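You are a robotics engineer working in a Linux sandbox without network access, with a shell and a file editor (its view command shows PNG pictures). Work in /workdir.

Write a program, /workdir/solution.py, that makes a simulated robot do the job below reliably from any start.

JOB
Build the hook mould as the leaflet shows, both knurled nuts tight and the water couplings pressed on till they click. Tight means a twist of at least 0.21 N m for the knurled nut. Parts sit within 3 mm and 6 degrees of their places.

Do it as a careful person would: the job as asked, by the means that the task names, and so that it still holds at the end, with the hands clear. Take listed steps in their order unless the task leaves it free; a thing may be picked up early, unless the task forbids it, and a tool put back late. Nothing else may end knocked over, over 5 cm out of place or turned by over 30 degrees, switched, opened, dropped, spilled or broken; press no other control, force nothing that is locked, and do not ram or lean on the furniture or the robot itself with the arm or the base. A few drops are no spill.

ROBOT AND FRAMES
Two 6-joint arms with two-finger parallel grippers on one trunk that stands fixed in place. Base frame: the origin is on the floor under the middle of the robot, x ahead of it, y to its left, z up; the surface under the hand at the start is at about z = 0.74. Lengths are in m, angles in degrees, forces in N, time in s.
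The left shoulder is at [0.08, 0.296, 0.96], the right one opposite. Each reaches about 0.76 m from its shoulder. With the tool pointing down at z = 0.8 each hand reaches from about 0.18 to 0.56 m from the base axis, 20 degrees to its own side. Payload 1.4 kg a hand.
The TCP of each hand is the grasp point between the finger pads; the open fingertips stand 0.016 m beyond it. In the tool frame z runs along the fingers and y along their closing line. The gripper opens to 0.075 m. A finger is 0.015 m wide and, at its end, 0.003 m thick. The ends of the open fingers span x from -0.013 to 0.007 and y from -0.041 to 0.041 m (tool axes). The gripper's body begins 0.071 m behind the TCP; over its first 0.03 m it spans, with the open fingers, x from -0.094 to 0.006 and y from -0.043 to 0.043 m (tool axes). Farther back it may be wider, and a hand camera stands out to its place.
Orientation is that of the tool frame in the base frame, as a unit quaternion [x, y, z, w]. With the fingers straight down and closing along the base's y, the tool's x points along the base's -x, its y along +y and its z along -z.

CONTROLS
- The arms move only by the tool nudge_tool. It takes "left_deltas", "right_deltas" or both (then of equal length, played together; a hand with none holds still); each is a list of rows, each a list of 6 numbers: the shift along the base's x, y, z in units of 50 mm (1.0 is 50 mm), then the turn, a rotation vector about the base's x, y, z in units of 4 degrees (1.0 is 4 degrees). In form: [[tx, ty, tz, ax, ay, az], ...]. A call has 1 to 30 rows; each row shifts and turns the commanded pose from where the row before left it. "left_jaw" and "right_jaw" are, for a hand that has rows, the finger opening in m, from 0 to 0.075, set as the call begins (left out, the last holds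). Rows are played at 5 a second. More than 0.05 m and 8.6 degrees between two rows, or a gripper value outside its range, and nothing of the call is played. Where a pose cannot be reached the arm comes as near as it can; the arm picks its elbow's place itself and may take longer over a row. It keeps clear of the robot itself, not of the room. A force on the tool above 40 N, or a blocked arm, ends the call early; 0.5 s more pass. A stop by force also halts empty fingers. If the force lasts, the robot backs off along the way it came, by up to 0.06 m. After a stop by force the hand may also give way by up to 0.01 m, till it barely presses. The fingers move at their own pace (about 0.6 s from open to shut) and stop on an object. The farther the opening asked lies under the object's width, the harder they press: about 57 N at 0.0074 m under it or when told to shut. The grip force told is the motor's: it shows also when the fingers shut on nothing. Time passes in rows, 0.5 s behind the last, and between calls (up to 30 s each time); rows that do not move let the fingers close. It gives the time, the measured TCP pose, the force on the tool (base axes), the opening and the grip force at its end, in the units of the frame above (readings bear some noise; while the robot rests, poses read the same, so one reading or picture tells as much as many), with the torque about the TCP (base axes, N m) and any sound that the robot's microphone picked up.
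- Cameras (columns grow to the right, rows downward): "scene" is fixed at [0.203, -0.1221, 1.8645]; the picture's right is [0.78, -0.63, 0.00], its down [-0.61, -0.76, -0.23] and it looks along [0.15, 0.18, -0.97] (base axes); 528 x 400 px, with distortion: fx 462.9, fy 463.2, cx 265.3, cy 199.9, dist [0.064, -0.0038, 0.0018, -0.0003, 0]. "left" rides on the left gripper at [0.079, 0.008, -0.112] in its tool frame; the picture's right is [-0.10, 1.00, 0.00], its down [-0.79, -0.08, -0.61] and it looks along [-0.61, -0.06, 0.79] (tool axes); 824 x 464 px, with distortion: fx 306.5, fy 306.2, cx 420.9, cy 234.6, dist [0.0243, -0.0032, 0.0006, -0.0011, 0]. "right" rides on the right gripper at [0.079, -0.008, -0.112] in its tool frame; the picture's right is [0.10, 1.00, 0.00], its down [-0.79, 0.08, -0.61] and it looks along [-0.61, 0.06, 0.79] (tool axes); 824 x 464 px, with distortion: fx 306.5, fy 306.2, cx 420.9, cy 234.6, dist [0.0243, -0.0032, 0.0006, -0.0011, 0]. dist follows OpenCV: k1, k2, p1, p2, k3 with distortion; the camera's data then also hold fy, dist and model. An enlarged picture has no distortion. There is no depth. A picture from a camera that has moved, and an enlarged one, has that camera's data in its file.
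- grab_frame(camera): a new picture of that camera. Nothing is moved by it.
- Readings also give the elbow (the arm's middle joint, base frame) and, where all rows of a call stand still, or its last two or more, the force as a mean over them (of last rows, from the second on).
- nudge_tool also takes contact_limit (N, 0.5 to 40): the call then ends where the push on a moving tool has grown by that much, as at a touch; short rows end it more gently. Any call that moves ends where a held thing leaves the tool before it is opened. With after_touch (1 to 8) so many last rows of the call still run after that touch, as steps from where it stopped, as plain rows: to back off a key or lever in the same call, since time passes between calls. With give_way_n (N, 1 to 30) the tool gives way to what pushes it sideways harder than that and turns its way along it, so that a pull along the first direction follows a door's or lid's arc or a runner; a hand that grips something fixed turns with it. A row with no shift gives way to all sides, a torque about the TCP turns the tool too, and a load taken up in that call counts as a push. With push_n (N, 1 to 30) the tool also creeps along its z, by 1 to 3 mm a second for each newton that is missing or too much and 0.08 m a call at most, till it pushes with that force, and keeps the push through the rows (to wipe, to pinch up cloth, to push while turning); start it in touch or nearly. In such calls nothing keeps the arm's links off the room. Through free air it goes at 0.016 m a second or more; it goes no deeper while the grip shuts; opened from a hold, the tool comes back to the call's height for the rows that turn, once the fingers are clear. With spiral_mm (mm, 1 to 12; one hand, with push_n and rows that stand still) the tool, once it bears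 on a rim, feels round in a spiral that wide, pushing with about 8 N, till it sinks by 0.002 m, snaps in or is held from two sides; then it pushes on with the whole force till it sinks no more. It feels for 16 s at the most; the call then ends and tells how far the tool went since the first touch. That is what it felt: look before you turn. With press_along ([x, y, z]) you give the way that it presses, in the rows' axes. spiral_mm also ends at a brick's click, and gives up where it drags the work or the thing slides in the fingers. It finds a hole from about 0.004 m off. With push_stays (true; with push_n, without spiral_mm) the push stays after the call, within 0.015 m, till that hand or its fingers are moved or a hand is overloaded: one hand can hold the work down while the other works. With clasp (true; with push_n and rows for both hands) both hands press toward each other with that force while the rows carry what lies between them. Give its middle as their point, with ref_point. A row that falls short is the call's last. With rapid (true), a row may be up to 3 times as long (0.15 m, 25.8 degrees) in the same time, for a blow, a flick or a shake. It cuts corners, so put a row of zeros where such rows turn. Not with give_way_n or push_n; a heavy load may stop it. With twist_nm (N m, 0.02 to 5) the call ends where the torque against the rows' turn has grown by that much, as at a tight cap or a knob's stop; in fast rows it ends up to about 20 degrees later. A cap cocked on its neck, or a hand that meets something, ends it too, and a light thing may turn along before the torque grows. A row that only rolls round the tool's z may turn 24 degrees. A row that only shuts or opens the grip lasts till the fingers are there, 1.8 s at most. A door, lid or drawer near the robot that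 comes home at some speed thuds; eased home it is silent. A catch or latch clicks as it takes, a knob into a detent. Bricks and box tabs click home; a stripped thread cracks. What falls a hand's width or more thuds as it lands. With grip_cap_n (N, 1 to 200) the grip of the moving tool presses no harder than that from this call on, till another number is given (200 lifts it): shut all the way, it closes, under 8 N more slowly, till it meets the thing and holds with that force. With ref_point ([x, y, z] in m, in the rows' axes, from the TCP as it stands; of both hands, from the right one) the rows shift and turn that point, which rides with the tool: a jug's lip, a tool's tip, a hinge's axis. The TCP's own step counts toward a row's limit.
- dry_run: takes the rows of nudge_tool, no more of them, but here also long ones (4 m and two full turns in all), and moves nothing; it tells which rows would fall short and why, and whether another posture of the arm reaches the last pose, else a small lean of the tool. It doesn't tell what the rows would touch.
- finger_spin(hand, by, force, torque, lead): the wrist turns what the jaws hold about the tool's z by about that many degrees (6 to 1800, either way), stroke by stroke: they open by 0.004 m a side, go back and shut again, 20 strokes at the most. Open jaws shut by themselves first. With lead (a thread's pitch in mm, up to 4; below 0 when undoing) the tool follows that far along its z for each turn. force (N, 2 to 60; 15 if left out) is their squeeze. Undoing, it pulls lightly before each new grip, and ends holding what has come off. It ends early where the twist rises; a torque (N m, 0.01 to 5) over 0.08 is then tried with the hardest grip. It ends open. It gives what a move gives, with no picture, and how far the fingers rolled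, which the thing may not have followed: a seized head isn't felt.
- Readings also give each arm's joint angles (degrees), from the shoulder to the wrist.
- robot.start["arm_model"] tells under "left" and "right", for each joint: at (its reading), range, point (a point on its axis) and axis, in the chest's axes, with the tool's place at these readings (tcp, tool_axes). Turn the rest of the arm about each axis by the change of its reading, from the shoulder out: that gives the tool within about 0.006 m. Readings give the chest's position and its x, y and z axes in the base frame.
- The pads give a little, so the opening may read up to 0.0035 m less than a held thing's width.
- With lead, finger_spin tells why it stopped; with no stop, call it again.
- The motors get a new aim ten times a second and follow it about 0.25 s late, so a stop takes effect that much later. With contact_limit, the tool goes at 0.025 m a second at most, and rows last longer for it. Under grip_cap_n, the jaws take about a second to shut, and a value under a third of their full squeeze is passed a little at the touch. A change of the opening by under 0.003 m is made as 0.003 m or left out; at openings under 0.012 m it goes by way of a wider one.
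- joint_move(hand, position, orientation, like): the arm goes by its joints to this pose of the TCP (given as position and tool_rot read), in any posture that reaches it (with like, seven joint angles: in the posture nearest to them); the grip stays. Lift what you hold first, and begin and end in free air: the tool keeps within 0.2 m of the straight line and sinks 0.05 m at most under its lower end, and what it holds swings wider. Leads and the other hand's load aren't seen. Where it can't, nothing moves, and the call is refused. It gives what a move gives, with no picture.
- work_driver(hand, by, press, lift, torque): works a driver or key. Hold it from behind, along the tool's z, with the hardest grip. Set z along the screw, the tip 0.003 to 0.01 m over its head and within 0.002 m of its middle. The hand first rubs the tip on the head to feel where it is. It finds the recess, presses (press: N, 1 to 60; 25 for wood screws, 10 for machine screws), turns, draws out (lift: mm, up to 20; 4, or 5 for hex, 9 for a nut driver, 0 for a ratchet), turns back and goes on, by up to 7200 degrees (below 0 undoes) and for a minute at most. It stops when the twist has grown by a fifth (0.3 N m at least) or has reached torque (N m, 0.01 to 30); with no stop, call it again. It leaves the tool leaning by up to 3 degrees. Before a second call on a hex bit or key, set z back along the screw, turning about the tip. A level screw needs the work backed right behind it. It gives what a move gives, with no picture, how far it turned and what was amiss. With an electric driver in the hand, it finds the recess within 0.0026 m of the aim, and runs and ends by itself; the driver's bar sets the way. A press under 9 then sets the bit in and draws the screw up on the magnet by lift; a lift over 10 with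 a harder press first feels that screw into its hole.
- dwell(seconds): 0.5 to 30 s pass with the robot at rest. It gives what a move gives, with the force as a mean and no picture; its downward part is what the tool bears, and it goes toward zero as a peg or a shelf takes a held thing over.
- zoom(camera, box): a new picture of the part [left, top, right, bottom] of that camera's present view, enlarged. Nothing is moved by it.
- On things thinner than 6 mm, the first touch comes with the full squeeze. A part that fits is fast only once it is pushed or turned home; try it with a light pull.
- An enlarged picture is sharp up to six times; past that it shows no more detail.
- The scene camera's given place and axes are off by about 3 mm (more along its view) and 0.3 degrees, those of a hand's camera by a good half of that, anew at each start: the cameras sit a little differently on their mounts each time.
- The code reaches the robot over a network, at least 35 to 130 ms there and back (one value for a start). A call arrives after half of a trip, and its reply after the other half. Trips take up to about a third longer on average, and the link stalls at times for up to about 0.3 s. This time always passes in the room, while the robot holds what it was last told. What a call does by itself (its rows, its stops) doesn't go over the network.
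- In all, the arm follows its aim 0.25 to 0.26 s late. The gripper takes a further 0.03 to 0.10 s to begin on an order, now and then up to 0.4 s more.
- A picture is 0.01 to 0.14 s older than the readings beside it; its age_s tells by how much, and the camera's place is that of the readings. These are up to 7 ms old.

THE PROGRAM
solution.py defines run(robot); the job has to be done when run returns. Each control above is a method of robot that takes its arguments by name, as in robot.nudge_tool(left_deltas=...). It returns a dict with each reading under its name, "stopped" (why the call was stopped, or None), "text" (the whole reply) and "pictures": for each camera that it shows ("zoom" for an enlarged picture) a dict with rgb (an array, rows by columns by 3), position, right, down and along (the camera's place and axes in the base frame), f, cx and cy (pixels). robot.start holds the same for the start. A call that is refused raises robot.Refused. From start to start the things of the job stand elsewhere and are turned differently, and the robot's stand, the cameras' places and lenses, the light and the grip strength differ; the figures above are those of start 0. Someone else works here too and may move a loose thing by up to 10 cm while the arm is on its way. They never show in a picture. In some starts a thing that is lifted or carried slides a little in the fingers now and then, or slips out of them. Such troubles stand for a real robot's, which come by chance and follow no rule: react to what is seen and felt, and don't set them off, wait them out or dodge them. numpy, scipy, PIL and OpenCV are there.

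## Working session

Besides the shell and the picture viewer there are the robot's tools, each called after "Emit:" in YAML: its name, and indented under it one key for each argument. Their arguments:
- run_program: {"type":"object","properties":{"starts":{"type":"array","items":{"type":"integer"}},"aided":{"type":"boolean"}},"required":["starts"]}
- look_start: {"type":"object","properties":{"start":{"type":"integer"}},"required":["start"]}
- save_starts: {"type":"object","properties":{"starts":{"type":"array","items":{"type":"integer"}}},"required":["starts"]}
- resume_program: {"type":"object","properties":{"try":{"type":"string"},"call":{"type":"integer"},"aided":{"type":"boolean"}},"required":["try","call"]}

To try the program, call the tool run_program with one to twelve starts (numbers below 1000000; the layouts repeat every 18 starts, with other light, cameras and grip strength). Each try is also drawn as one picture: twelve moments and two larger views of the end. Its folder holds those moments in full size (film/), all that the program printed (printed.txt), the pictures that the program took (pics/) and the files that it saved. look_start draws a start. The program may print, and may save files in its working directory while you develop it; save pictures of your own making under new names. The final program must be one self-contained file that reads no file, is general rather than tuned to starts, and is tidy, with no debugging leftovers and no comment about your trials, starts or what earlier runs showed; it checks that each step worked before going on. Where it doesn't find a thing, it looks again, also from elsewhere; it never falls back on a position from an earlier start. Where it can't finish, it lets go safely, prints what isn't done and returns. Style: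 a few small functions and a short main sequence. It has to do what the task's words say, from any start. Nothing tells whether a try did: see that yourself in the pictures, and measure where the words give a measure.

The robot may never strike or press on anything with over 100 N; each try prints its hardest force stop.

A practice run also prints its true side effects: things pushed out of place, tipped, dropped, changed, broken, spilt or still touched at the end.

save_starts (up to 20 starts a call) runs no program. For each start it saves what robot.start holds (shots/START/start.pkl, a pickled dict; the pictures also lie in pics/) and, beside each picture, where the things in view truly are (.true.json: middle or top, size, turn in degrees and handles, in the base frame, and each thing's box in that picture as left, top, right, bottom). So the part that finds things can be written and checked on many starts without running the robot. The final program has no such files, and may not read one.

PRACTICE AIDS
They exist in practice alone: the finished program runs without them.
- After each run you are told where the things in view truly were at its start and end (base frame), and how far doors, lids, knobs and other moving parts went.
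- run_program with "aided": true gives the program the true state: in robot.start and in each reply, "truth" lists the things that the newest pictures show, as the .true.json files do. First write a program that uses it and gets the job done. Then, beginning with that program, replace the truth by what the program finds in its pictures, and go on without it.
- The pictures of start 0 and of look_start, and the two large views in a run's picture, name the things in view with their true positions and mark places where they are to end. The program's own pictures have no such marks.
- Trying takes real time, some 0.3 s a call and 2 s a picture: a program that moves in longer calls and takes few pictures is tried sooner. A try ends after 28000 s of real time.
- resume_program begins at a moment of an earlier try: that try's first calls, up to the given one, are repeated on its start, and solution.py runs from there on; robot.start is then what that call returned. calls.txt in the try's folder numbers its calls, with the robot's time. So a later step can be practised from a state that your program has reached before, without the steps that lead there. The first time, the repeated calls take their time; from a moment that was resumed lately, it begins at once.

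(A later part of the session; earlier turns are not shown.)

```bash
cd /workdir && cat src/d_fit.py src/e_find.py
```

```text
# ---------------------------------------------------------------- fitting shapes to pictures

class View:
    """A picture from an arm's camera, with the hand as a body whose pose can be fitted."""

    def __init__(self, picture, arm):
        self.arm, self.q, self.hand, self.rgb = arm, arm.q, arm.hand(), picture["rgb"]
        self.f = np.array([picture["f"], picture.get("fy", picture["f"])])
        self.centre = np.array([picture["cx"], picture["cy"]])
        self.dist = picture.get("dist", np.zeros(5))
        self.size = np.array(self.rgb.shape[1::-1])
        smooth = cv2.GaussianBlur(self.rgb.astype(np.float32), (0, 0), 0.7)
        self.gx, self.gy = (cv2.Sobel(smooth, -1, i, 1 - i, scale=1 / 8) for i in (1, 0))
        self.tints = tints_of(smooth)

    @property
    def camera(self):
        return self.hand.pose @ self.arm.mount

    def project(self, points):
        p = apply(inv(self.camera), points)
        x, y = (np.where(p[..., 2] > 20, p[..., i] / np.maximum(p[..., 2], 20), 2.0).clip(-2, 2) for i in (0, 1))
        k1, k2, p1, p2, _ = self.dist
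        r2 = x * x + y * y
        s = 1 + r2 * (k1 + k2 * r2) + 2 * (p1 * y + p2 * x)
        return np.stack((x * s + p2 * r2, y * s + p1 * r2), -1) * self.f + self.centre

    def inside(self, uv, border=3):
        return np.all((uv > border) & (uv < self.size - 1 - border), axis=-1)

    def directions(self, blur):
        """The picture's edge directions, as vectors of twice their angle."""
        xx, yy, xy = (np.einsum("ijk,ijk->ij", a, b) for a, b in ((self.gx,) * 2, (self.gy,) * 2, (self.gx, self.gy)))
        return cv2.GaussianBlur(np.dstack((yy - xx, -2 * xy)) / (xx + yy + 80)[..., None], (0, 0), blur)


def tints_of(rgb):
    """Sort the pixels into the blue of the bare table and the colours of the parts."""
    r, g, b = np.moveaxis(rgb / (rgb.sum(2, keepdims=True) + 20), 2, 0)
    blueness = b - r
    table = np.median(blueness[blueness > min(0.06, np.percentile(blueness, 90))])
    tests = r - g > 0.2, blueness < -0.08, (blueness < 0.4 * table) | (g > b), blueness > table + 0.1
    return np.select(tests, (RED, BRASS, GREY, BLUE), BARE).astype(np.uint8)


def sample(image, uv):
    return cv2.remap(image, uv.astype(np.float32), None, cv2.INTER_LINEAR)


class Solids:
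    """All convex solids of some bodies, in the base frame."""

    def __init__(self, bodies):
        self.centres = np.vstack([apply(b.pose, b.shape.centres) for b in bodies])
        self.radii = np.concatenate([b.shape.radii for b in bodies])
        self.planes = np.vstack([b.shape.planes @ inv(b.pose) for b in bodies])

    def hide(self, eye, points):
        """Which points cannot be seen from eye?"""
        rays, centres = points - eye, self.centres - eye
        along = (rays / norm(rays)[:, None]) @ centres.T
        near = (np.sum(centres ** 2, 1) - along ** 2 < self.radii ** 2) & (along - self.radii < norm(rays)[:, None])
        i, j = np.nonzero(near)
        height = (self.planes @ np.r_[eye, 1] + 0.25)[j]
        rate = np.einsum("nkd,nd->nk", self.planes[j, :, :3], rays[i]) + 1e-9
        enter = np.where(rate < 0, -height / rate, 0).max(1, initial=0)
        leave = np.where(rate > 0, -height / rate, 1).min(1, initial=1)
        return np.bincount(i[enter < leave], minlength=len(points)) > 0

    def distance(self, points, limit=30.0):
        """A lower bound of each point's distance from the solids (below zero: inside), up to limit."""
        i, j = np.nonzero(norm(points[:, None] - self.centres) < self.radii + limit)
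        out = np.full(len(points), limit)
        np.minimum.at(out, i, (np.einsum("nkd,nd->nk", self.planes[j, :, :3], points[i]) + self.planes[j, :, 3]).max(1))
        return out


class Edges:
    """The edges of some bodies that a view should show, and what the picture has across them."""

    def __init__(self, view, bodies, solids):
        self.view, self.bodies = view, bodies
        eye = view.camera[:3, 3]
        local = [b.shape.edges(apply(inv(b.pose), eye)) for b in bodies]
        points = np.vstack([apply(b.pose, p) for b, (p, _) in zip(bodies, local)])
        steps = np.vstack([s @ b.pose[:3, :3].T for b, (_, s) in zip(bodies, local)])
        uv = view.project(points)
        keep = np.flatnonzero(view.inside(uv))
        keep = keep[~solids.hide(eye, points[keep])]
        self.owner = np.repeat(np.arange(len(bodies)), [len(p) for p, _ in local])[keep]
        self.local, self.uv = np.vstack([p for p, _ in local])[keep], uv[keep]
        self.points, self.steps = points[keep], steps[keep]
        along = (view.project(points[keep] + 0.1 * steps[keep]) - self.uv) * 10
        self.weight = np.minimum(norm(along) / 5, 1)
        self.normal = along[:, ::-1] * (1, -1) / (norm(along)[:, None] + 1e-9)

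    def search(self, reach):
        """Keep the strongest steps of colour within reach (pixels) of each edge point."""
        offsets = np.arange(-reach - 1, reach + 2.0)
        uv = self.uv[:, None] + self.normal[:, None] * offsets[:, None]
        gx, gy = sample(self.view.gx, uv), sample(self.view.gy, uv)
        nx, ny = self.normal[:, 0, None, None], self.normal[:, 1, None, None]
        across, along = norm(gx * nx + gy * ny), norm(gx * ny - gy * nx)
        a, b, c = across[:, :-2], across[:, 1:-1], across[:, 2:]
        peak = (b > a) & (b >= c) & (b > 1.6 * along[:, 1:-1]) & self.view.inside(uv[:, 1:-1], 1)
        strength = peak * b * b / (b * b + 30) * np.minimum(0.4 + b / 50, 1.3)
        place = offsets[1:-1] + 0.5 * (a - c) / np.minimum(a - 2 * b + c, -1e-6) * peak
        best = np.argsort(-strength, axis=1)[:, :4]
        self.strength, self.place = (np.take_along_axis(v, best, 1) for v in (strength, place))
        return self

    def match(self, spread):
        """The points in the base frame, how far each is from its picture edge, and how sure that is."""
        poses = np.array([b.pose for b in self.bodies])[self.owner]
        points = np.einsum("nij,nj->ni", poses[:, :3, :3], self.local) + poses[:, :3, 3]
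        gaps = self.place - np.sum((self.view.project(points) - self.uv) * self.normal, 1)[:, None]
        w = self.strength * np.exp(-0.5 * (gaps / spread) ** 2)
        return points, np.sum(w * gaps, 1) / (w.sum(1) + 1e-9), w.sum(1) / (w.sum(1) + 0.15)

    def slope(self, points):
        """Pixels across the edge for each mm that a point moves."""
        R = self.view.camera[:3, :3]
        p = apply(inv(self.view.camera), points)
        depth = np.maximum(p[:, 2:], 20)
        g = np.c_[self.normal, -np.sum(self.normal * p[:, :2], 1, keepdims=True) / depth]
        return g * self.view.f[0] / depth @ R.T


def twist_slope(T, points, slope):
    """Turn slopes per mm of point motion into slopes per twist of the frame T."""
    return np.c_[slope @ T[:3, :3], np.radians(np.cross(points - T[:3, 3], slope) @ T[:3, :3])]


class Hint:
    """Expect a body at pose T (relative to an anchor, if given), with sigmas or a covariance in `axes`."""

    def __init__(self, body, doubt, T, anchor=None, axes=np.eye(4)):
        self.body, self.pose, self.anchor, self.axes = body, T, anchor, axes
        self.weight = np.linalg.inv(np.linalg.cholesky(doubt) if np.ndim(doubt) == 2 else np.diag(doubt))

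    def rows(self):
        expected = (self.anchor.pose @ self.pose if self.anchor else self.pose) @ self.axes
        slopes = {self.body: self.weight @ carry_twist(self.axes)}
        if self.anchor:
            slopes[self.anchor] = -self.weight @ carry_twist(self.pose @ self.axes)
        return -self.weight @ to_twist(inv(expected) @ self.body.pose @ self.axes), slopes


def carry_twist(T):
    """The matrix that gives, for a twist of a frame, the twist of the frame T that is fixed in it."""
    R = T[:3, :3].T
    return np.block([[R, R @ np.radians(np.cross(np.eye(3), T[:3, 3])).T], [np.zeros((3, 3)), R]])


def fit(views, bodies, hints, others=(), reaches=(8, 4, 2)):
    """Move the hinted bodies and cameras until the bodies' edges lie on the pictures' edges.

    `others` only hide things. Returns, for each body, the share of its visible edge points that
    have a picture edge on them and the number of those points, and for each hinted one its covariance.
    """
    free = {b: slice(6 * i, 6 * i + 6) for i, b in enumerate(dict.fromkeys(h.body for h in hints))}
    information = np.eye(6 * len(free))
    for reach in reaches:
        solids = Solids([*bodies, *others])
        found = [e.search(reach) for e in (Edges(v, bodies, solids) for v in views) if len(e.uv)]
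        for spread in np.geomspace(0.6 * reach, max(0.25 * reach, 0.7), 4) if free else ():
            rows = [edge_rows(e, spread, free) for e in found] + [hint_rows(h, free) for h in hints]
            J, r = np.vstack([j for j, _ in rows]), np.concatenate([r for _, r in rows])
            information = J.T @ J
            step = np.linalg.solve(information, J.T @ r)
            for body, columns in free.items():
                body.pose = body.pose @ from_twist(step[columns])
    hit, seen = np.zeros((2, len(bodies)))
    for e in found:
        hit += np.bincount(e.owner, e.weight * e.match(0.8)[2], len(bodies))
        seen += np.bincount(e.owner, e.weight, len(bodies))
    covariance = np.linalg.inv(information)
    return Fit(dict(zip(bodies, hit / (seen + 1e-6))), dict(zip(bodies, seen)),
               {b: covariance[c, c] for b, c in free.items()})


class Fit:
    def __init__(self, share, seen, covariance):
        self.share, self.seen, self.covariance = share, seen, covariance
        self.overall = sum(share[b] * seen[b] for b in share) / (sum(seen.values()) + 12)


def edge_rows(edges, spread, free):
    points, gaps, sure = edges.match(spread)
    slope, J = edges.slope(points), np.zeros((len(gaps), 6 * len(free)))
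    if edges.view.hand in free:
        J[:, free[edges.view.hand]] = -twist_slope(edges.view.hand.pose, points, slope)
    for i, body in enumerate(edges.bodies):
        if body in free:
            own = edges.owner == i
            J[own, free[body]] += twist_slope(body.pose, points[own], slope[own])
    w = np.sqrt(edges.weight * sure) / (1.3 * spread)
    return J * w[:, None], gaps * w


def hint_rows(hint, free):
    r, slopes = hint.rows()
    J = np.zeros((6, 6 * len(free)))
    for body, slope in slopes.items():
        if body in free:
            J[:, free[body]] = slope
    return J, r


# ---------------------------------------------------------------- finding things

GRID = np.stack(np.meshgrid(np.arange(140, 820, 5), np.arange(-640, 640, 5), TABLE), -1)[:, :, 0]


def resting(body, sigma, eye=None):
    """Expect a body to rest on the table within sigma of where it is; its size says little on its distance from eye."""
    doubt = np.diag([sigma, sigma, 0.15, 0.15, 0.15, 30 * sigma / body.shape.high[0] ** 0.9]) ** 2
    if eye is not None:
        ray = apply(inv(body.footing()), eye) * 0.15 / body.shape.high[1]
        doubt[:3, :3] += np.outer(ray, ray)
    return Hint(body, doubt, body.footing() @ body.stance, axes=inv(body.stance))


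def agreement(view, directions, poses, points, steps):
    """How well some edges lie on the picture's edges, for each of many poses."""
    uv = view.project(apply(poses, points))
    x, y = np.moveaxis(view.project(apply(poses, points + 0.2 * steps)) - uv, -1, 0)
    found = sample(directions, uv)
    return np.mean((found[..., 0] * (x * x - y * y) + found[..., 1] * 2 * x * y) / (x * x + y * y + 0.01), 1)


def align(view, bodies, others, frame, covariance):
    """The shift of some bodies, within a wide doubt in the frame's axes, that best lays them on the picture."""
    edges = Edges(view, bodies, Solids([*bodies, *others]))
    pick, twists = some(len(edges.uv), 300), np.zeros((30, 6))
    points, steps = apply(inv(frame), edges.points[pick]), edges.steps[pick] @ frame[:3, :3]
    for blur, scale in ((6, 1.3), (4, 0.6), (3, 0.3), (2, 0.15), (1.2, 0.07)) if len(pick) else ():
        twists = np.repeat(twists, 30, 0) + scale * RANDOM.multivariate_normal(np.zeros(6), covariance, 900)
        score = agreement(view, view.directions(blur), frame @ from_twists(twists), points, steps)
        twists = twists[np.argsort(-score)[:30]]
    return frame @ from_twist(twists[0]) @ inv(frame)


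def unexplained(view, bodies):
    """The picture's tints, without its border and the places that known bodies cover."""
    tints = view.tints.copy()
    tints[[0, -1]] = tints[:, [0, -1]] = UNSEEN
    for body in bodies:
        for corners in body.shape.corners:
            points = apply(body.pose, corners)
            if apply(inv(view.camera), points)[:, 2].min() > 20:
                outline = cv2.convexHull(view.project(points).round().astype(np.int32))
                cv2.fillConvexPoly(tints, outline, UNSEEN)
                cv2.polylines(tints, [outline], True, UNSEEN, 3)
    return tints


def tints_at(view, tints, points):
    u, v = np.moveaxis(view.project(points).round().clip(0, view.size - 1).astype(int), -1, 0)
    return tints[v, u]


def open_table(view):
    """Which cells of GRID are not part of something big that is no table, like the floor or the leaflet."""
    foreign = np.uint8(tints_at(view, view.tints, GRID) != BARE)
    return cv2.dilate(cv2.erode(foreign, np.ones((21, 21))), np.ones((23, 23))) == 0


def likeness(view, tints, shape, stance, poses, count):
    """For each footing: the share of the shape that shows its tints, and of its surroundings that is table."""
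    skin = apply(stance, shape.skin)
    mirrors = (shape.tints == GREY) & (skin[:, 2] < np.percentile(skin[:, 2], 65) - 0.1)
    pick = np.flatnonzero((shape.tints != UNSEEN) & ~mirrors)
    pick = pick[some(len(pick), count)]
    middle, half = (skin.max(0) + skin.min(0)) / 2, np.ptp(skin, axis=0) / 2
    inner = middle + (skin[pick] - middle) * np.maximum(1 - 2 / half, 0.7)
    a = np.linspace(0, 2 * np.pi, count // 2, endpoint=False)
    around = (middle + (half + 9) * (1.3 * np.c_[np.cos(a), np.sin(a), 0 * a]).clip(-1, 1)) * (1, 1, 0)
    on, off = (tints_at(view, tints, apply(poses, p)) for p in (inner, around))
    alike = 0.5 * (on == shape.tints[pick]) + 0.5 * np.isin(on, shape.tints[pick]) + 0.4 * (on == UNSEEN)
    return np.mean(alike, 1), np.mean((off == BARE) + 0.5 * (off == UNSEEN), 1)


def candidates(view, tints, kind, stance, around=None):
    """The few places on the table where a thing of this kind would best explain the picture."""
    shape, above = SHAPES[kind], 1e3 * stance[2, :3]
    near = norm(GRID - view.camera[:3, 3]) < 1.9 * (view.camera[2, 3] - TABLE)
    if around is not None:
        near = norm(GRID[..., :2] - around[:2]) < 25
    height, own = np.percentile(apply(stance, shape.skin)[:, 2], 65), shape.tints[shape.tints != UNSEEN]
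    seeds = GRID[near & open_table(view) & np.isin(tints_at(view, tints, GRID + (0, 0, height)), own)]
    period = TURNS[kind] if lean(stance) < 1 else 360
    twists = np.repeat(np.c_[seeds, 0 * seeds][some(len(seeds), 1000)], 12 if period else 1, 0)
    twists[:, 5] = RANDOM.uniform(0, period, len(twists))
    points, steps = shape.edges(above)
    pick = np.flatnonzero(~Solids([Body(kind, np.eye(4))]).hide(above, points))
    pick = pick[some(len(pick), 80)]
    points, steps = apply(stance, points[pick]), steps[pick] @ stance[:3, :3].T
    wander = np.array([4, 4, 0, 0, 0, min(300 / shape.high[0], 15, period)])
    for blur, keep, scale in ((0, 60, 1), (2.5, 30, 0.5), (1.5, 12, 0.25), (1.0, 4, 0)):
        if not len(twists):
            return []
        poses = from_twists(twists)
        colour, bare = likeness(view, tints, shape, stance, poses, 48 if blur else 24)
        score = colour + 0.7 * bare + (blur and 1.5 * blur * agreement(view, view.directions(blur), poses, points, steps))
        best = distinct(twists, np.where((colour > 0.4) & (bare > 0.3), score, -1), 3 * wander * max(scale, 0.5), keep)
        twists = np.repeat(best, 25 if scale else 1, 0)
        twists += scale * wander * RANDOM.normal(size=twists.shape)
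    reversed_too = np.r_[twists, twists[:2 * (period == 360)] + (0, 0, 0, 0, 0, 180)]
    return [Body(kind, T @ stance, stance) for T in from_twists(reversed_too)]


def distinct(twists, score, apart, count):
    """The best twists, no two of them alike."""
    chosen = []
    while len(chosen) < count and score.max() > 0:
        chosen.append(twists[score.argmax()])
        score = np.where(np.all(np.abs(twists - chosen[-1]) <= apart, 1), -1, score)
    return np.reshape(chosen, (-1, 6))


def find(view, kind, known, stances, near=None):
    """The thing of a kind that the picture shows best besides the known bodies, if any."""
    tints, best = unexplained(view, known), (0, None)
    for body in [b for stance in stances for b in candidates(view, tints, kind, stance, near)]:
        result = fit([view], [body], [resting(body, 3)], known, reaches=(4, 2))
        body.share, seen = result.share[body], result.seen[body]
        colour, bare = likeness(view, tints, body.shape, body.stance, body.footing()[None], 100)
        need = 0.42 if body.shape.tint == BLUE else 0.55 + 0.5 * max(0.7 - bare[0], 0)
        FOUND(view, kind, body.share, seen, colour[0], bare[0], body)  #D
        if body.share > need and seen > 0.08 * len(body.shape.points) and colour > 0.6:
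            best = max(best, ((body.share + colour[0] - 0.9) * seen ** 0.5, body), key=lambda b: b[0])
    return best[1]


def find_base(view):
    """The base in a picture from an arm that is not yet calibrated: (merit, hand's pose seen from the base)."""
    start, prior, found = view.hand.pose, view.arm.model.expect(view.q), [(0, None)]
    for base in candidates(view, unexplained(view, [view.hand]), "base", np.eye(4)):
        swing = carry_twist(inv(base.pose) @ start) * (5, 5, 6, 2.5, 2.5, 1.5)
        view.hand.pose = inv(align(view, [base], [view.hand], start, swing @ swing.T)) @ start
        result = fit([view], [base], [Hint(view.hand, prior, start), resting(base, 20)], [view.hand], reaches=(5, 3, 2))
        found.append(((result.share[base] - 0.5) * result.seen[base], inv(base.pose) @ view.hand.pose))
        view.hand.pose = start
    return max(found, key=lambda f: f[0])
```

```bash
cd /workdir && cat src/f_world.py src/g_plan.py
```

```text
class World:
    """What the robot believes: the base, the loose things on the table and the parts built in."""

    def __init__(self, arms):
        self.arms, self.base, self.loose, self.built = arms, None, [], {}
        self.table, self.fallen, self.lost_at = np.zeros(GRID.shape[:2], np.uint8), set(), {}
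        self.failures = []

    def bodies(self):
        return [self.base, *self.built, *self.loose]

    def missing(self, kind):
        held = [arm.held for arm in self.arms if arm.held]
        return COUNTS[kind] - sum(b.kind == kind for b in self.bodies() + held)

    def cloud(self, without=None):
        """Points on all obstacles. Far places where no table was seen count as the leaflet's slope."""
        unknown = cv2.morphologyEx(np.uint8(GRID[..., 0] > 540) * (1 - self.table), cv2.MORPH_OPEN, np.ones((9, 9)))
        depth = 5 * cv2.distanceTransform(unknown, cv2.DIST_L2, 3)[::2, ::2]
        slope = (GRID[::2, ::2] + depth[..., None] * (0, 0, 1.7))[(depth > 0) & (depth < 130)]
        return np.vstack([slope] + [apply(b.pose, b.shape.skin) for b in self.bodies() if b is not without])

    def calibrate(self, views):
        """Learn a fresh arm's errors from its views of the base, and find the things in them."""
        best = 0, None, None
        for view in views:
            best = max(best, (*find_base(view), view), key=lambda b: b[0])
            if best[0] > 50:
                break
        merit, seen_from_base, view = best
        if merit < 25:
            return False
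        if self.base is None:
            T = view.hand.pose @ inv(seen_from_base)
            self.base = Body("base", flat(*T[:2, 3], TABLE, heading(T)))
        options = [self.base.pose @ flat(0, 0, 0, a) @ seen_from_base for a in (0, 180)]
        self.update(view, min(options, key=lambda T: norm(to_twist(inv(T) @ view.hand.pose))))
        self.search(view)
        done, rest = [view], [v for v in views if v is not view]
        while rest:
            view = min(rest, key=lambda v: min(norm(v.q - d.q) for d in done))
            rest.remove(view)
            if self.update(view):
                self.search(view)
                done.append(view)
        return True

    def update(self, view, start=None, hints=()):
        """Fit the hand, what it holds and everything it sees. Tells whether the picture bears that out."""
        arm, hand = view.arm, view.hand
        expected, prior, held = arm.model.tool(view.q), arm.model.expect(view.q), [arm.held] if arm.held else []
        hand.pose = expected if start is None else start
        if start is None and np.trace(prior[:3, :3]) > 6 and not held:
            hand.pose = inv(align(view, self.bodies(), [hand], hand.pose, prior)) @ hand.pose
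        if start is None and self.astray(view, Hint(hand, prior, expected)):
            arm.model.loosen(0.5)
            prior = arm.model.expect(view.q)
        hints = [Hint(hand, prior, expected), *hints]
        for body in held:
            arm.feel(view)
            hints.append(Hint(body, np.full(6, 0.1), arm.grip, hand))
        bodies = [b for b in self.bodies() if b is self.base or view.inside(view.project(apply(b.pose, b.shape.skin[::5])), -20).any()] + held
        before, eye = {b: b.pose for b in bodies}, view.camera[:3, 3]
        hints += [resting(b, b.sigma, eye) for b in bodies if b in self.loose]
        hints += [self.built[b].hint(b) for b in bodies if b in self.built]
        result = fit([view], bodies, hints, [hand], reaches=(7, 4, 2))
        share = result.overall
        for body in bodies:
            body.share = result.share[body] if result.seen[body] > min(0.12 * len(body.shape.points), 12) else None
            if share < 0.45 or result.share[body] < 0.45 or (held and body in self.loose):
                body.pose = before[body]
            elif body in self.loose:
                body.drop(eye)
                body.sigma = 0.6 + np.trace(result.covariance[body][:2, :2] / 2) ** 0.5
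        SEEN(self, view, bodies, result, share)  #D
        if share < 0.45:
            return False
        arm.model.learn(view.q, hand.pose, result.covariance[hand])
        self.chart(view)
        return True

    def astray(self, view, hint):
        """Where the mould fits badly, try the hand some way off its expected pose, then the mould shifted on the table.

        Tells whether it was the hand, which is then put there.
        """
        arm, hand, mould, start = view.arm, view.hand, [self.base, *self.built], view.hand.pose
        others = [hand, *self.loose] + [Body(b.kind, start @ arm.grip) for b in [arm.held] if b]
        first, slid = fit([view], mould, [hint], others, (5, 2)), carry_twist(inv(self.base.pose) @ start) * (20, 20, 0, 0, 0, 7)
        wide = np.diag([3, 3, 3, 0.7, 0.7, 0.7]) ** 2
        for doubt in (wide, slid @ slid.T + wide / 9) if first.overall < 0.55 and sum(first.seen.values()) > 120 else ():
            hand.pose = start
            hand.pose = inv(align(view, mould, others, start, doubt)) @ start
            share = fit([view], mould, [Hint(hand, doubt, start)], others, (5, 2)).overall
            NOTE("   astray", first.overall, share, to_twist(inv(start) @ hand.pose))  #D
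            if doubt is wide and share > max(first.overall + 0.1, 0.5):
                return True
            if share > max(first.overall + 0.2, 0.58):
                shift = Body("base", start @ inv(hand.pose) @ self.base.pose).footing() @ inv(self.base.pose)
                NOTE("PRINT mould shifted", to_twist(inv(self.base.pose) @ shift @ self.base.pose))  #D
                for body in mould:
                    body.pose = shift @ body.pose
        hand.pose = start
        return False

    def chart(self, view):
        """Mark where the view shows the bare table or a known thing on it."""
        tints = unexplained(view, [view.hand])
        near = norm(GRID - view.camera[:3, 3]) < 2.5 * (view.camera[2, 3] - TABLE)
        bare = np.uint8(near & (tints_at(view, tints, GRID) == BARE))
        self.table |= cv2.morphologyEx(bare, cv2.MORPH_OPEN, np.ones((5, 5)))
        for body in [self.base, *self.loose]:
            cells = (apply(body.pose, np.vstack(body.shape.corners))[:, :2] - GRID[0, 0, :2]) / 5
            outline = cv2.convexHull(cells.round().astype(np.int32))
            cv2.polylines(cv2.fillConvexPoly(self.table, outline, 1), [outline], True, 1, 5)

    def find(self, view, kind, near=None):
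        stances = STANCES[kind] if kind in self.fallen else STANCES[kind][:1]
        return find(view, kind, [*self.bodies(), view.hand], stances, near)

    def search(self, view, least=0.6):
        """Look again for the things that fit badly, forget those that are gone, and look for the missing."""
        for body in [b for b in self.loose if b.share is not None and b.share < least]:
            self.loose.remove(body)
            tints = unexplained(view, [*self.bodies(), view.hand])
            if likeness(view, tints, body.shape, body.stance, body.footing()[None], 100)[0] > 0.33:
                better = self.find(view, body.kind)
                near = better and norm(better.pose[:3, 3] - body.pose[:3, 3]) < 60
                self.loose.append(better if better and better.share > body.share + (0.03 if near else 0.25) else body)
            else:
                self.lost_at[body.kind] = body.pose[:3, 3]
        for kind in SHAPES:
            while self.missing(kind) > 0 and (body := self.find(view, kind)):
                self.loose.append(body)
        for body in self.loose:
            body.share = None

    def confirm(self, view, body):
        """Does a close view show the body about as it is believed to lie? If not, the belief is replaced."""
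        self.loose.remove(body)
        kinds = ("spring", "coupling") if body.shape.tint == BLUE else (body.kind,)
        rivals = [b for kind in kinds if (b := self.find(view, kind, body.footing()[:3, 3]))]
        rival = max(rivals, key=lambda b: b.share + 0.05 * (b.kind == "coupling"), default=None)
        alike = rival and rival.kind == body.kind and rival.stance is body.stance and abs(yaw_between(rival, body)) < 8
        sure = (body.share or 0) > 0.5 and (not rival or alike or rival.share < body.share + 0.02)
        if alike and norm(rival.pose[:3, 3] - body.pose[:3, 3]) < 10 and rival.share > (body.share or 0) + 0.05:
            body.pose = flat(*rival.footing()[:3, 3], heading(body.footing()) + yaw_between(rival, body)) @ body.stance
            sure = True
        if sure or rival:
            self.loose.append(body if sure else rival)
        else:
            self.lose(body)
        return sure

    def lose(self, body):
        """Note where a part was last; from now on it may lie in any stance."""
        self.lost_at[body.kind] = body.pose[:3, 3]
        self.fallen.add(body.kind)


def yaw_between(a, b):
    period = (TURNS[a.kind] or 1e-3) if lean(a.stance) < 1 else 360
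    return (heading(a.footing()) - heading(b.footing()) + period / 2) % period - period / 2


class Seat:
    """Where a part belongs on an anchor, and how far above that it first meets a post, pin or rim."""

    def __init__(self, kind, anchor, place, entry):
        self.kind, self.anchor, self.place, self.entry = kind, anchor, place, entry
        self.lift = 9 if kind == "nut" else 0

    def poses(self):
        return [self.anchor.pose @ self.place @ flat(0, 0, 0, a) for a in range(0, 360, TURNS[self.kind] or 15)]

    def nearest(self, T):
        """The one of the seat's equivalent poses that is most like T."""
        place, period = self.anchor.pose @ self.place, TURNS[self.kind] or 1e-3
        return place @ flat(0, 0, 0, round(heading(inv(place) @ T) / period) * period)

    def rise(self, body):
        """How far the body's highest corner stands above its place."""
        T = inv(self.nearest(body.pose)) @ body.pose
        return T[2, 3] - self.lift + np.abs(T[2, :2]) @ body.shape.high[:2]

    def hint(self, body):
        size = body.shape.high[:2].max()
        doubt = 0.4, 0.4, body.sigma, 50 * body.sigma / size, 50 * body.sigma / size, 20 / size
        return Hint(body, doubt, inv(self.anchor.pose) @ raised(self.nearest(body.pose), self.lift), self.anchor)


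# ---------------------------------------------------------------- planning

HOVER = 55
ANY, ALONG, ACROSS = range(0, 180, 15), [90], [0]
ASKEW = 6  # the cost of a grasp that only serves to fetch a part nearer
PINCHES = {  # place along the part, height of the fingertips, directions of the closing line, width, cost
    "spacer": [(0, 14, ALONG, 30, 0), (0, 14, ACROSS, 56, 0.3), (0, 14, [65, 115], 50, ASKEW)],
    "ejector plate": [(0, 2.5, ACROSS, 50, 0), (0, 20, [69.7], 53, 2)],
    "pocket plate": [(0, 3, ACROSS, 56, 0), (0, 11.3, ALONG, 21, 3)],
    "cover plate": [(0, 2.5, ACROSS, 56, 0), (NIPPLE, 13.5, ANY, 7.2, ASKEW), (-NIPPLE, 13.5, ANY, 7.2, ASKEW)],
    "insert": [(0, 8.5, ACROSS, 48, 0), (0, 8.5, ALONG, 36, 1.5), (0, 6, [68, 112], 55, ASKEW), (0, 6, [20, 160], 62, ASKEW)],
    "runner bar": [(0, 8.5, ACROSS, 48, 0), (0, 8.5, ALONG, 14, 1.5), (0, 6, [50, 70, 110, 130], 45, ASKEW)],
    "spring": [(0, 7, ANY, 15.6, 0)],
    "nut": [(0, 3.5, ANY, 29.4, 0)],
    "bush": [(0, 15, ANY, 22, 0)],
    "ring": [(0, 2.5, ANY, 46, 0)],
    "coupling": [(0, 4, ANY, 18, 0)],
}
BULK = HAND_POINTS[HAND_POINTS[:, 2] < 0]


def pinches(kind, stance):
    if lean(stance) < 1:
        return PINCHES[kind]
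    corners = apply(stance, np.vstack(SHAPES[kind].corners))
    (length, width, _), middle = np.ptp(corners, axis=0), (corners[:, 0].max() + corners[:, 0].min()) / 2
    tip = max(apply(stance, (0, 0, WAISTS[kind]))[2] - 6, 2)
    if TURNS[kind]:
        return [(0, tip, ACROSS, width, 0), (0, tip, ALONG, length, 0)]
    if lean(stance) > 100:
        return [(0, tip, ANY, width, 0)]
    return [(0, tip, ACROSS, width, 0), (middle, tip, ALONG, length, ASKEW), (0, tip, [25, 155], width + 6, ASKEW + 2)]


def pinch(x, tip, yaw, tilt):
    """The hand's pose with the lowest corner of its fingers at the height `tip`."""
    return flat(x, 0, tip + 6 * np.abs(turn(1, tilt)[2]).sum(), yaw) @ pose(R=turn(1, 180 - tilt)) @ inv(PAD)


class Grasps:
    """The ways to take a part that rests in a stance, as poses of the hand in the part's frame."""

    def __init__(self, kind, stance):
        rows = [(inv(stance) @ pinch(x, tip, yaw + flip, tilt), width, cost, abs(x) > 20)
                for x, tip, yaws, width, cost in pinches(kind, stance)
                for tilt in (-40, -30, -20, -10, 0, 10, 20, 30, 40, 50, 55) for yaw in yaws for flip in (0, 180)]
        self.pose, self.width, self.cost, self.drags = map(np.array, zip(*rows))
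        self.seats = (self.cost < ASKEW) & (lean(stance) < 1)


class Move:
    """Take a body by a grasp and bring it to a goal: its seat, or a stance on the table."""

    def __init__(self, cost, arm, body, grasps, index, goal, stance=None):
        self.cost, self.arm, self.body, self.goal, self.stance = cost, arm, body, goal, stance
        self.origin = body.pose, body.stance
        self.grasp, self.width, self.drags = grasps.pose[index], grasps.width[index], grasps.drags[index]


def strain(arm, hands, rise):
    """How awkward poses of the hand are, also `rise` above; infinite where the arm cannot take them."""
    q = arm.model.roughly(hands)
    room = np.minimum(margin(q), margin(arm.model.roughly(raised(hands, rise))))
    cost = np.where(room > 0, 25 / (room.clip(0, 30) + 2.5) - 0.77 + 5 * (1 + hands[..., 2, 2]), np.inf)
    possible = np.isfinite(cost)
    free = np.minimum(arm.model.room(q[possible]), 20)
    clear = (apply(hands[possible], BULK)[..., 2].min(1) > TABLE + 6) & (free > 0)
    cost[possible] += np.where(clear, 2 - free / 10 + 3 * arm.model.blind(q[possible]), np.inf)
    return cost


def clearance(bodies, cloud, limit=12.0):
    solids = Solids(bodies)
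    low, high = (solids.centres - solids.radii[:, None]).min(0), (solids.centres + solids.radii[:, None]).max(0)
    return solids.distance(cloud[np.all((cloud > low - limit) & (cloud < high + limit), 1)], limit).min(initial=limit)


class Planner:
    """Finds the best move for one body: straight to a seat, or by way of a free spot on the table."""

    def __init__(self, world, body, goals, rise):
        self.world, self.body, self.goals, self.rise = world, body, np.array(goals), rise
        self.cloud, self.known = world.cloud(without=body), {}

    def crowding(self, place, grasp, width):
        wide, shut = (Body("hand", place @ grasp, shape=hand_shape(round(width + gap))) for gap in (8, 0))
        key = wide.pose.round(2).tobytes()
            room = min(clearance([wide, shut], self.cloud, 4.0), clearance([wide], apply(place, self.body.shape.skin), 3.5) + 0.5)
            self.known[key] = (4 - room) ** 2 / 2.5 if room > 0.8 else np.inf

    def costs(self, places, grasps, rise, careful=True):
        """The cost for each arm, place of the body and grasp."""
        batches = [some_places[:, None] @ grasps.pose for some_places in np.array_split(places, len(places) // 20 + 1)]
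        cost = np.array([np.vstack([strain(arm, hands, rise) for hands in batches]) for arm in self.world.arms])
        for i, j in zip(*np.nonzero(np.isfinite(cost).any(0))) if careful else ():
            cost[:, i, j] += self.crowding(places[i], grasps.pose[j], grasps.width[j])
        return cost

    def seating(self, grasps):
        """The cost of fitting the body; a push bends the wrist least where that stands right above it."""
        lever = norm((grasps.pose @ inv(TCP))[:, :2, 3] - (grasps.pose @ PAD)[:, :2, 3])
        slant = 5 * (1 + grasps.pose[:, 2, 2]) + (lever / 70) ** 2
        return self.costs(self.goals, grasps, self.rise) + np.where(grasps.seats, slant, np.inf)

    def spots(self, stance):
        """Poses of the body on free parts of the table near the base."""
        free = self.world.table.copy()
        i, j = ((self.cloud[:, :2] - GRID[0, 0, :2]) / 5).round().clip(0, np.array(free.shape[::-1]) - 1).astype(int).T
        free[j, i] = 0
        room = 5 * cv2.distanceTransform(free, cv2.DIST_L2, 3)
        twists = RANDOM.uniform((260, -450, TABLE, 0, 0, 0), (560, 450, TABLE, 0, 0, 360), (6000, 6))
        spots = from_twists(twists) @ stance
        skin = self.body.shape.skin[some(len(self.body.shape.skin), 150)]
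        cells = (apply(spots, skin)[..., :2] - GRID[0, 0, :2]) / 5
        return spots[sample(room, cells).min(1) > 16][:300]

    @functools.cache
    def prospects(self, stance):
        """For the body in a stance: its grasps, the work that follows each, free spots and the work left from each."""
        kind, stance = self.body.kind, STANCES[self.body.kind][stance]
        grasps, spots = Grasps(kind, stance), self.spots(stance)
        then = self.seating(grasps).min(1, keepdims=True)
        for k, other in enumerate(STANCES[kind]):
            if lean(other) < lean(stance) - 1:
                *_, places, left = self.prospects(k)
                put = 3 + self.costs(places, grasps, HOVER, False) + left[:, None] + np.where(grasps.cost < ASKEW, 0, np.inf)
                then = np.minimum(then, put.min(1, keepdims=True, initial=np.inf))
        later = 30 + norm(spots[:, :2, 3] - self.goals[0, :2, 3]) / 50 + lean(stance) / 6
        left = (self.costs(spots, grasps, HOVER, False) + grasps.cost + then).min((0, 2))
        return grasps, grasps.cost + then, later, spots, np.minimum(left, later)

    def best(self):
        body, arms = self.body, self.world.arms
        grasps = Grasps(body.kind, body.stance)
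        take = self.costs(body.pose[None], grasps, HOVER) + grasps.cost
        for arm, T in self.world.failures:
            take[arms.index(arm)] += 2 * (np.sum((body.pose @ grasps.pose * T)[:, :3, :3], (1, 2)) > 2.8)
        total = take + self.seating(grasps)
        a, g, n = np.unravel_index(total.argmin(), total.shape)
        moves = [Move(total[a, g, n], arms[a], body, grasps, n, self.goals[g])]
        for k, stance in enumerate(STANCES[body.kind] if moves[0].cost > 4 else ()):
            if stance is body.stance or lean(stance) < lean(body.stance) - 1:
                moves += self.detours(grasps, take, k)
        return min(moves, key=lambda move: move.cost)

    def detours(self, grasps, take, k):
        """The best few moves that set the body down in its k-th stance."""
        (again, then, later, spots, left), stance, moves = self.prospects(k), STANCES[self.body.kind][k], []
        shift = norm(spots[:, :2, 3] - self.body.pose[:2, 3])[:, None] * np.where(grasps.drags, 0.03, 0.002)
        shift[:, (grasps.cost >= ASKEW) & (stance is not self.body.stance)] = np.inf
        total = (take + self.costs(spots, grasps, HOVER, False) + shift).min((0, 2)) + left
        for i in np.argsort(total)[:60]:
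            if not np.isfinite(total[i]) or len(moves) == 3:
                break
            first = take + self.costs(spots[i:i + 1], grasps, HOVER) + shift[i]
            if not self.slides(spots[i]):
                first[..., grasps.drags] = np.inf
            rest = min((self.costs(spots[i:i + 1], again, HOVER) + then).min(), later[i])
            a, _, n = np.unravel_index(first.argmin(), first.shape)
            if np.isfinite(first.min()):
                moves.append(Move(3 + first.min() + rest, self.world.arms[a], self.body, grasps, n, spots[i], stance))
        return moves

    def slides(self, goal):
        """Is the way free to drag the body over the table to the goal?"""
        way = [Body(self.body.kind, T) for T in between(self.body.pose, goal, 12)]
        return abs(heading(inv(self.body.pose) @ goal)) < 60 and clearance(way[1:], self.cloud) > 5


def lookout(world, point, distance, across=None):
    """An arm and a pose for it, chosen with some chance, from which its camera sees a point."""
    stands = [turn(2, yaw) @ turn(1, 180 - tilt) for yaw in range(0, 360, 20) for tilt in (-20, -10, 0, 10, 20)]
    hands = np.array([pose(point, R) @ pose((0.45 * distance - 60, 0, 112 - distance)) for R in stands])
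    cost = np.array([strain(arm, hands, 20) for arm in world.arms]) + RANDOM.uniform(0, 1.5, (2, len(hands)))
    if across is not None:
        cost += 8 * np.abs(hands[:, :3, 1] @ turn(2, across)[:, 1]) ** 2
    cloud = world.cloud()
    for a, i in zip(*np.unravel_index(np.argsort(cost, axis=None)[:40], cost.shape)):
        if np.isfinite(cost[a, i]) and clearance([Body("hand", hands[i], shape=hand_shape(70))], cloud) > 11:
            return world.arms[a], hands[i]
    return None, None


def stroke(world, nut, chance):
    """The arm and the poses of its hand, relative to a nut, that make the longest handy turn round it."""
    options, place = [], pose(nut.pose[:3, 3])
    for arm in world.arms:
        for tilt in range(-30, 31, 10):
            hands = np.array([pinch(0, PINCHES["nut"][0][1], yaw, tilt) for yaw in range(0, -720, -8)])
            free = np.isfinite(strain(arm, place @ hands, 20)) & (margin(arm.model.roughly(place @ hands)) > 6)
            marks = "".join(map(str, 1 * free))
            run = max(marks.split("0"), key=len)[:25]
            options.append((len(run) - abs(tilt) / 3 - RANDOM.uniform(0, chance), arm, hands[marks.index(run):][:len(run)]))
    return max(options, key=lambda option: option[0])[1:]


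def between(a, b, count):
    """Poses from a to b."""
    return a @ from_twists(np.linspace(0, 1, count + 1)[:, None] * to_twist(inv(a) @ b))


def route(world, arm, goal, gap):
    """Joint waypoints to the goal: the lowest way that keeps the hand and its load clear of everything."""
    cloud, ends = world.cloud(), (arm.pose, arm.model.tool(goal))

    def room(q):
        T = arm.model.tool(q)
        bodies = [Body("hand", T, shape=hand_shape(round(gap)))] + [Body(b.kind, T @ arm.grip) for b in [arm.held] if b]
        lowest = min(apply(b.pose, np.vstack(b.shape.corners))[:, 2].min() for b in bodies)
        return min(clearance(bodies, cloud, 18.0), lowest - TABLE, arm.model.room(q) + 10)

    need, best = np.minimum([room(arm.q) - 1, room(goal) - 1], 15), (-np.inf, None)
    for level in min(T[2, 3] for T in ends) + np.array([0, 30, 60, 90, 120, 160, 220]):
        up, over = (arm.model.joints(raised(T, max(level - T[2, 3], 0))) for T in ends)
        across = enumerate(way := steps_between(up, over))
        least = min([room(q) - max(need.min(), 7.5 * min(k, len(way) - 1 - k, 2)) for k, q in across] +
                    [room(q) - n for leg, n in zip(((arm.q, up), (over, goal)), need) for q in steps_between(*leg)[1:-1]])
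        best = max(best, (least, [up, up, over, over, goal]), key=lambda b: b[0])
        if least >= 0:
            break
    return best[1]


def steps_between(a, b):
    return np.linspace(a, b, int(np.abs(b - a) @ (9, 9, 8, 4.5, 3.5, 2) / 25) + 2)
```

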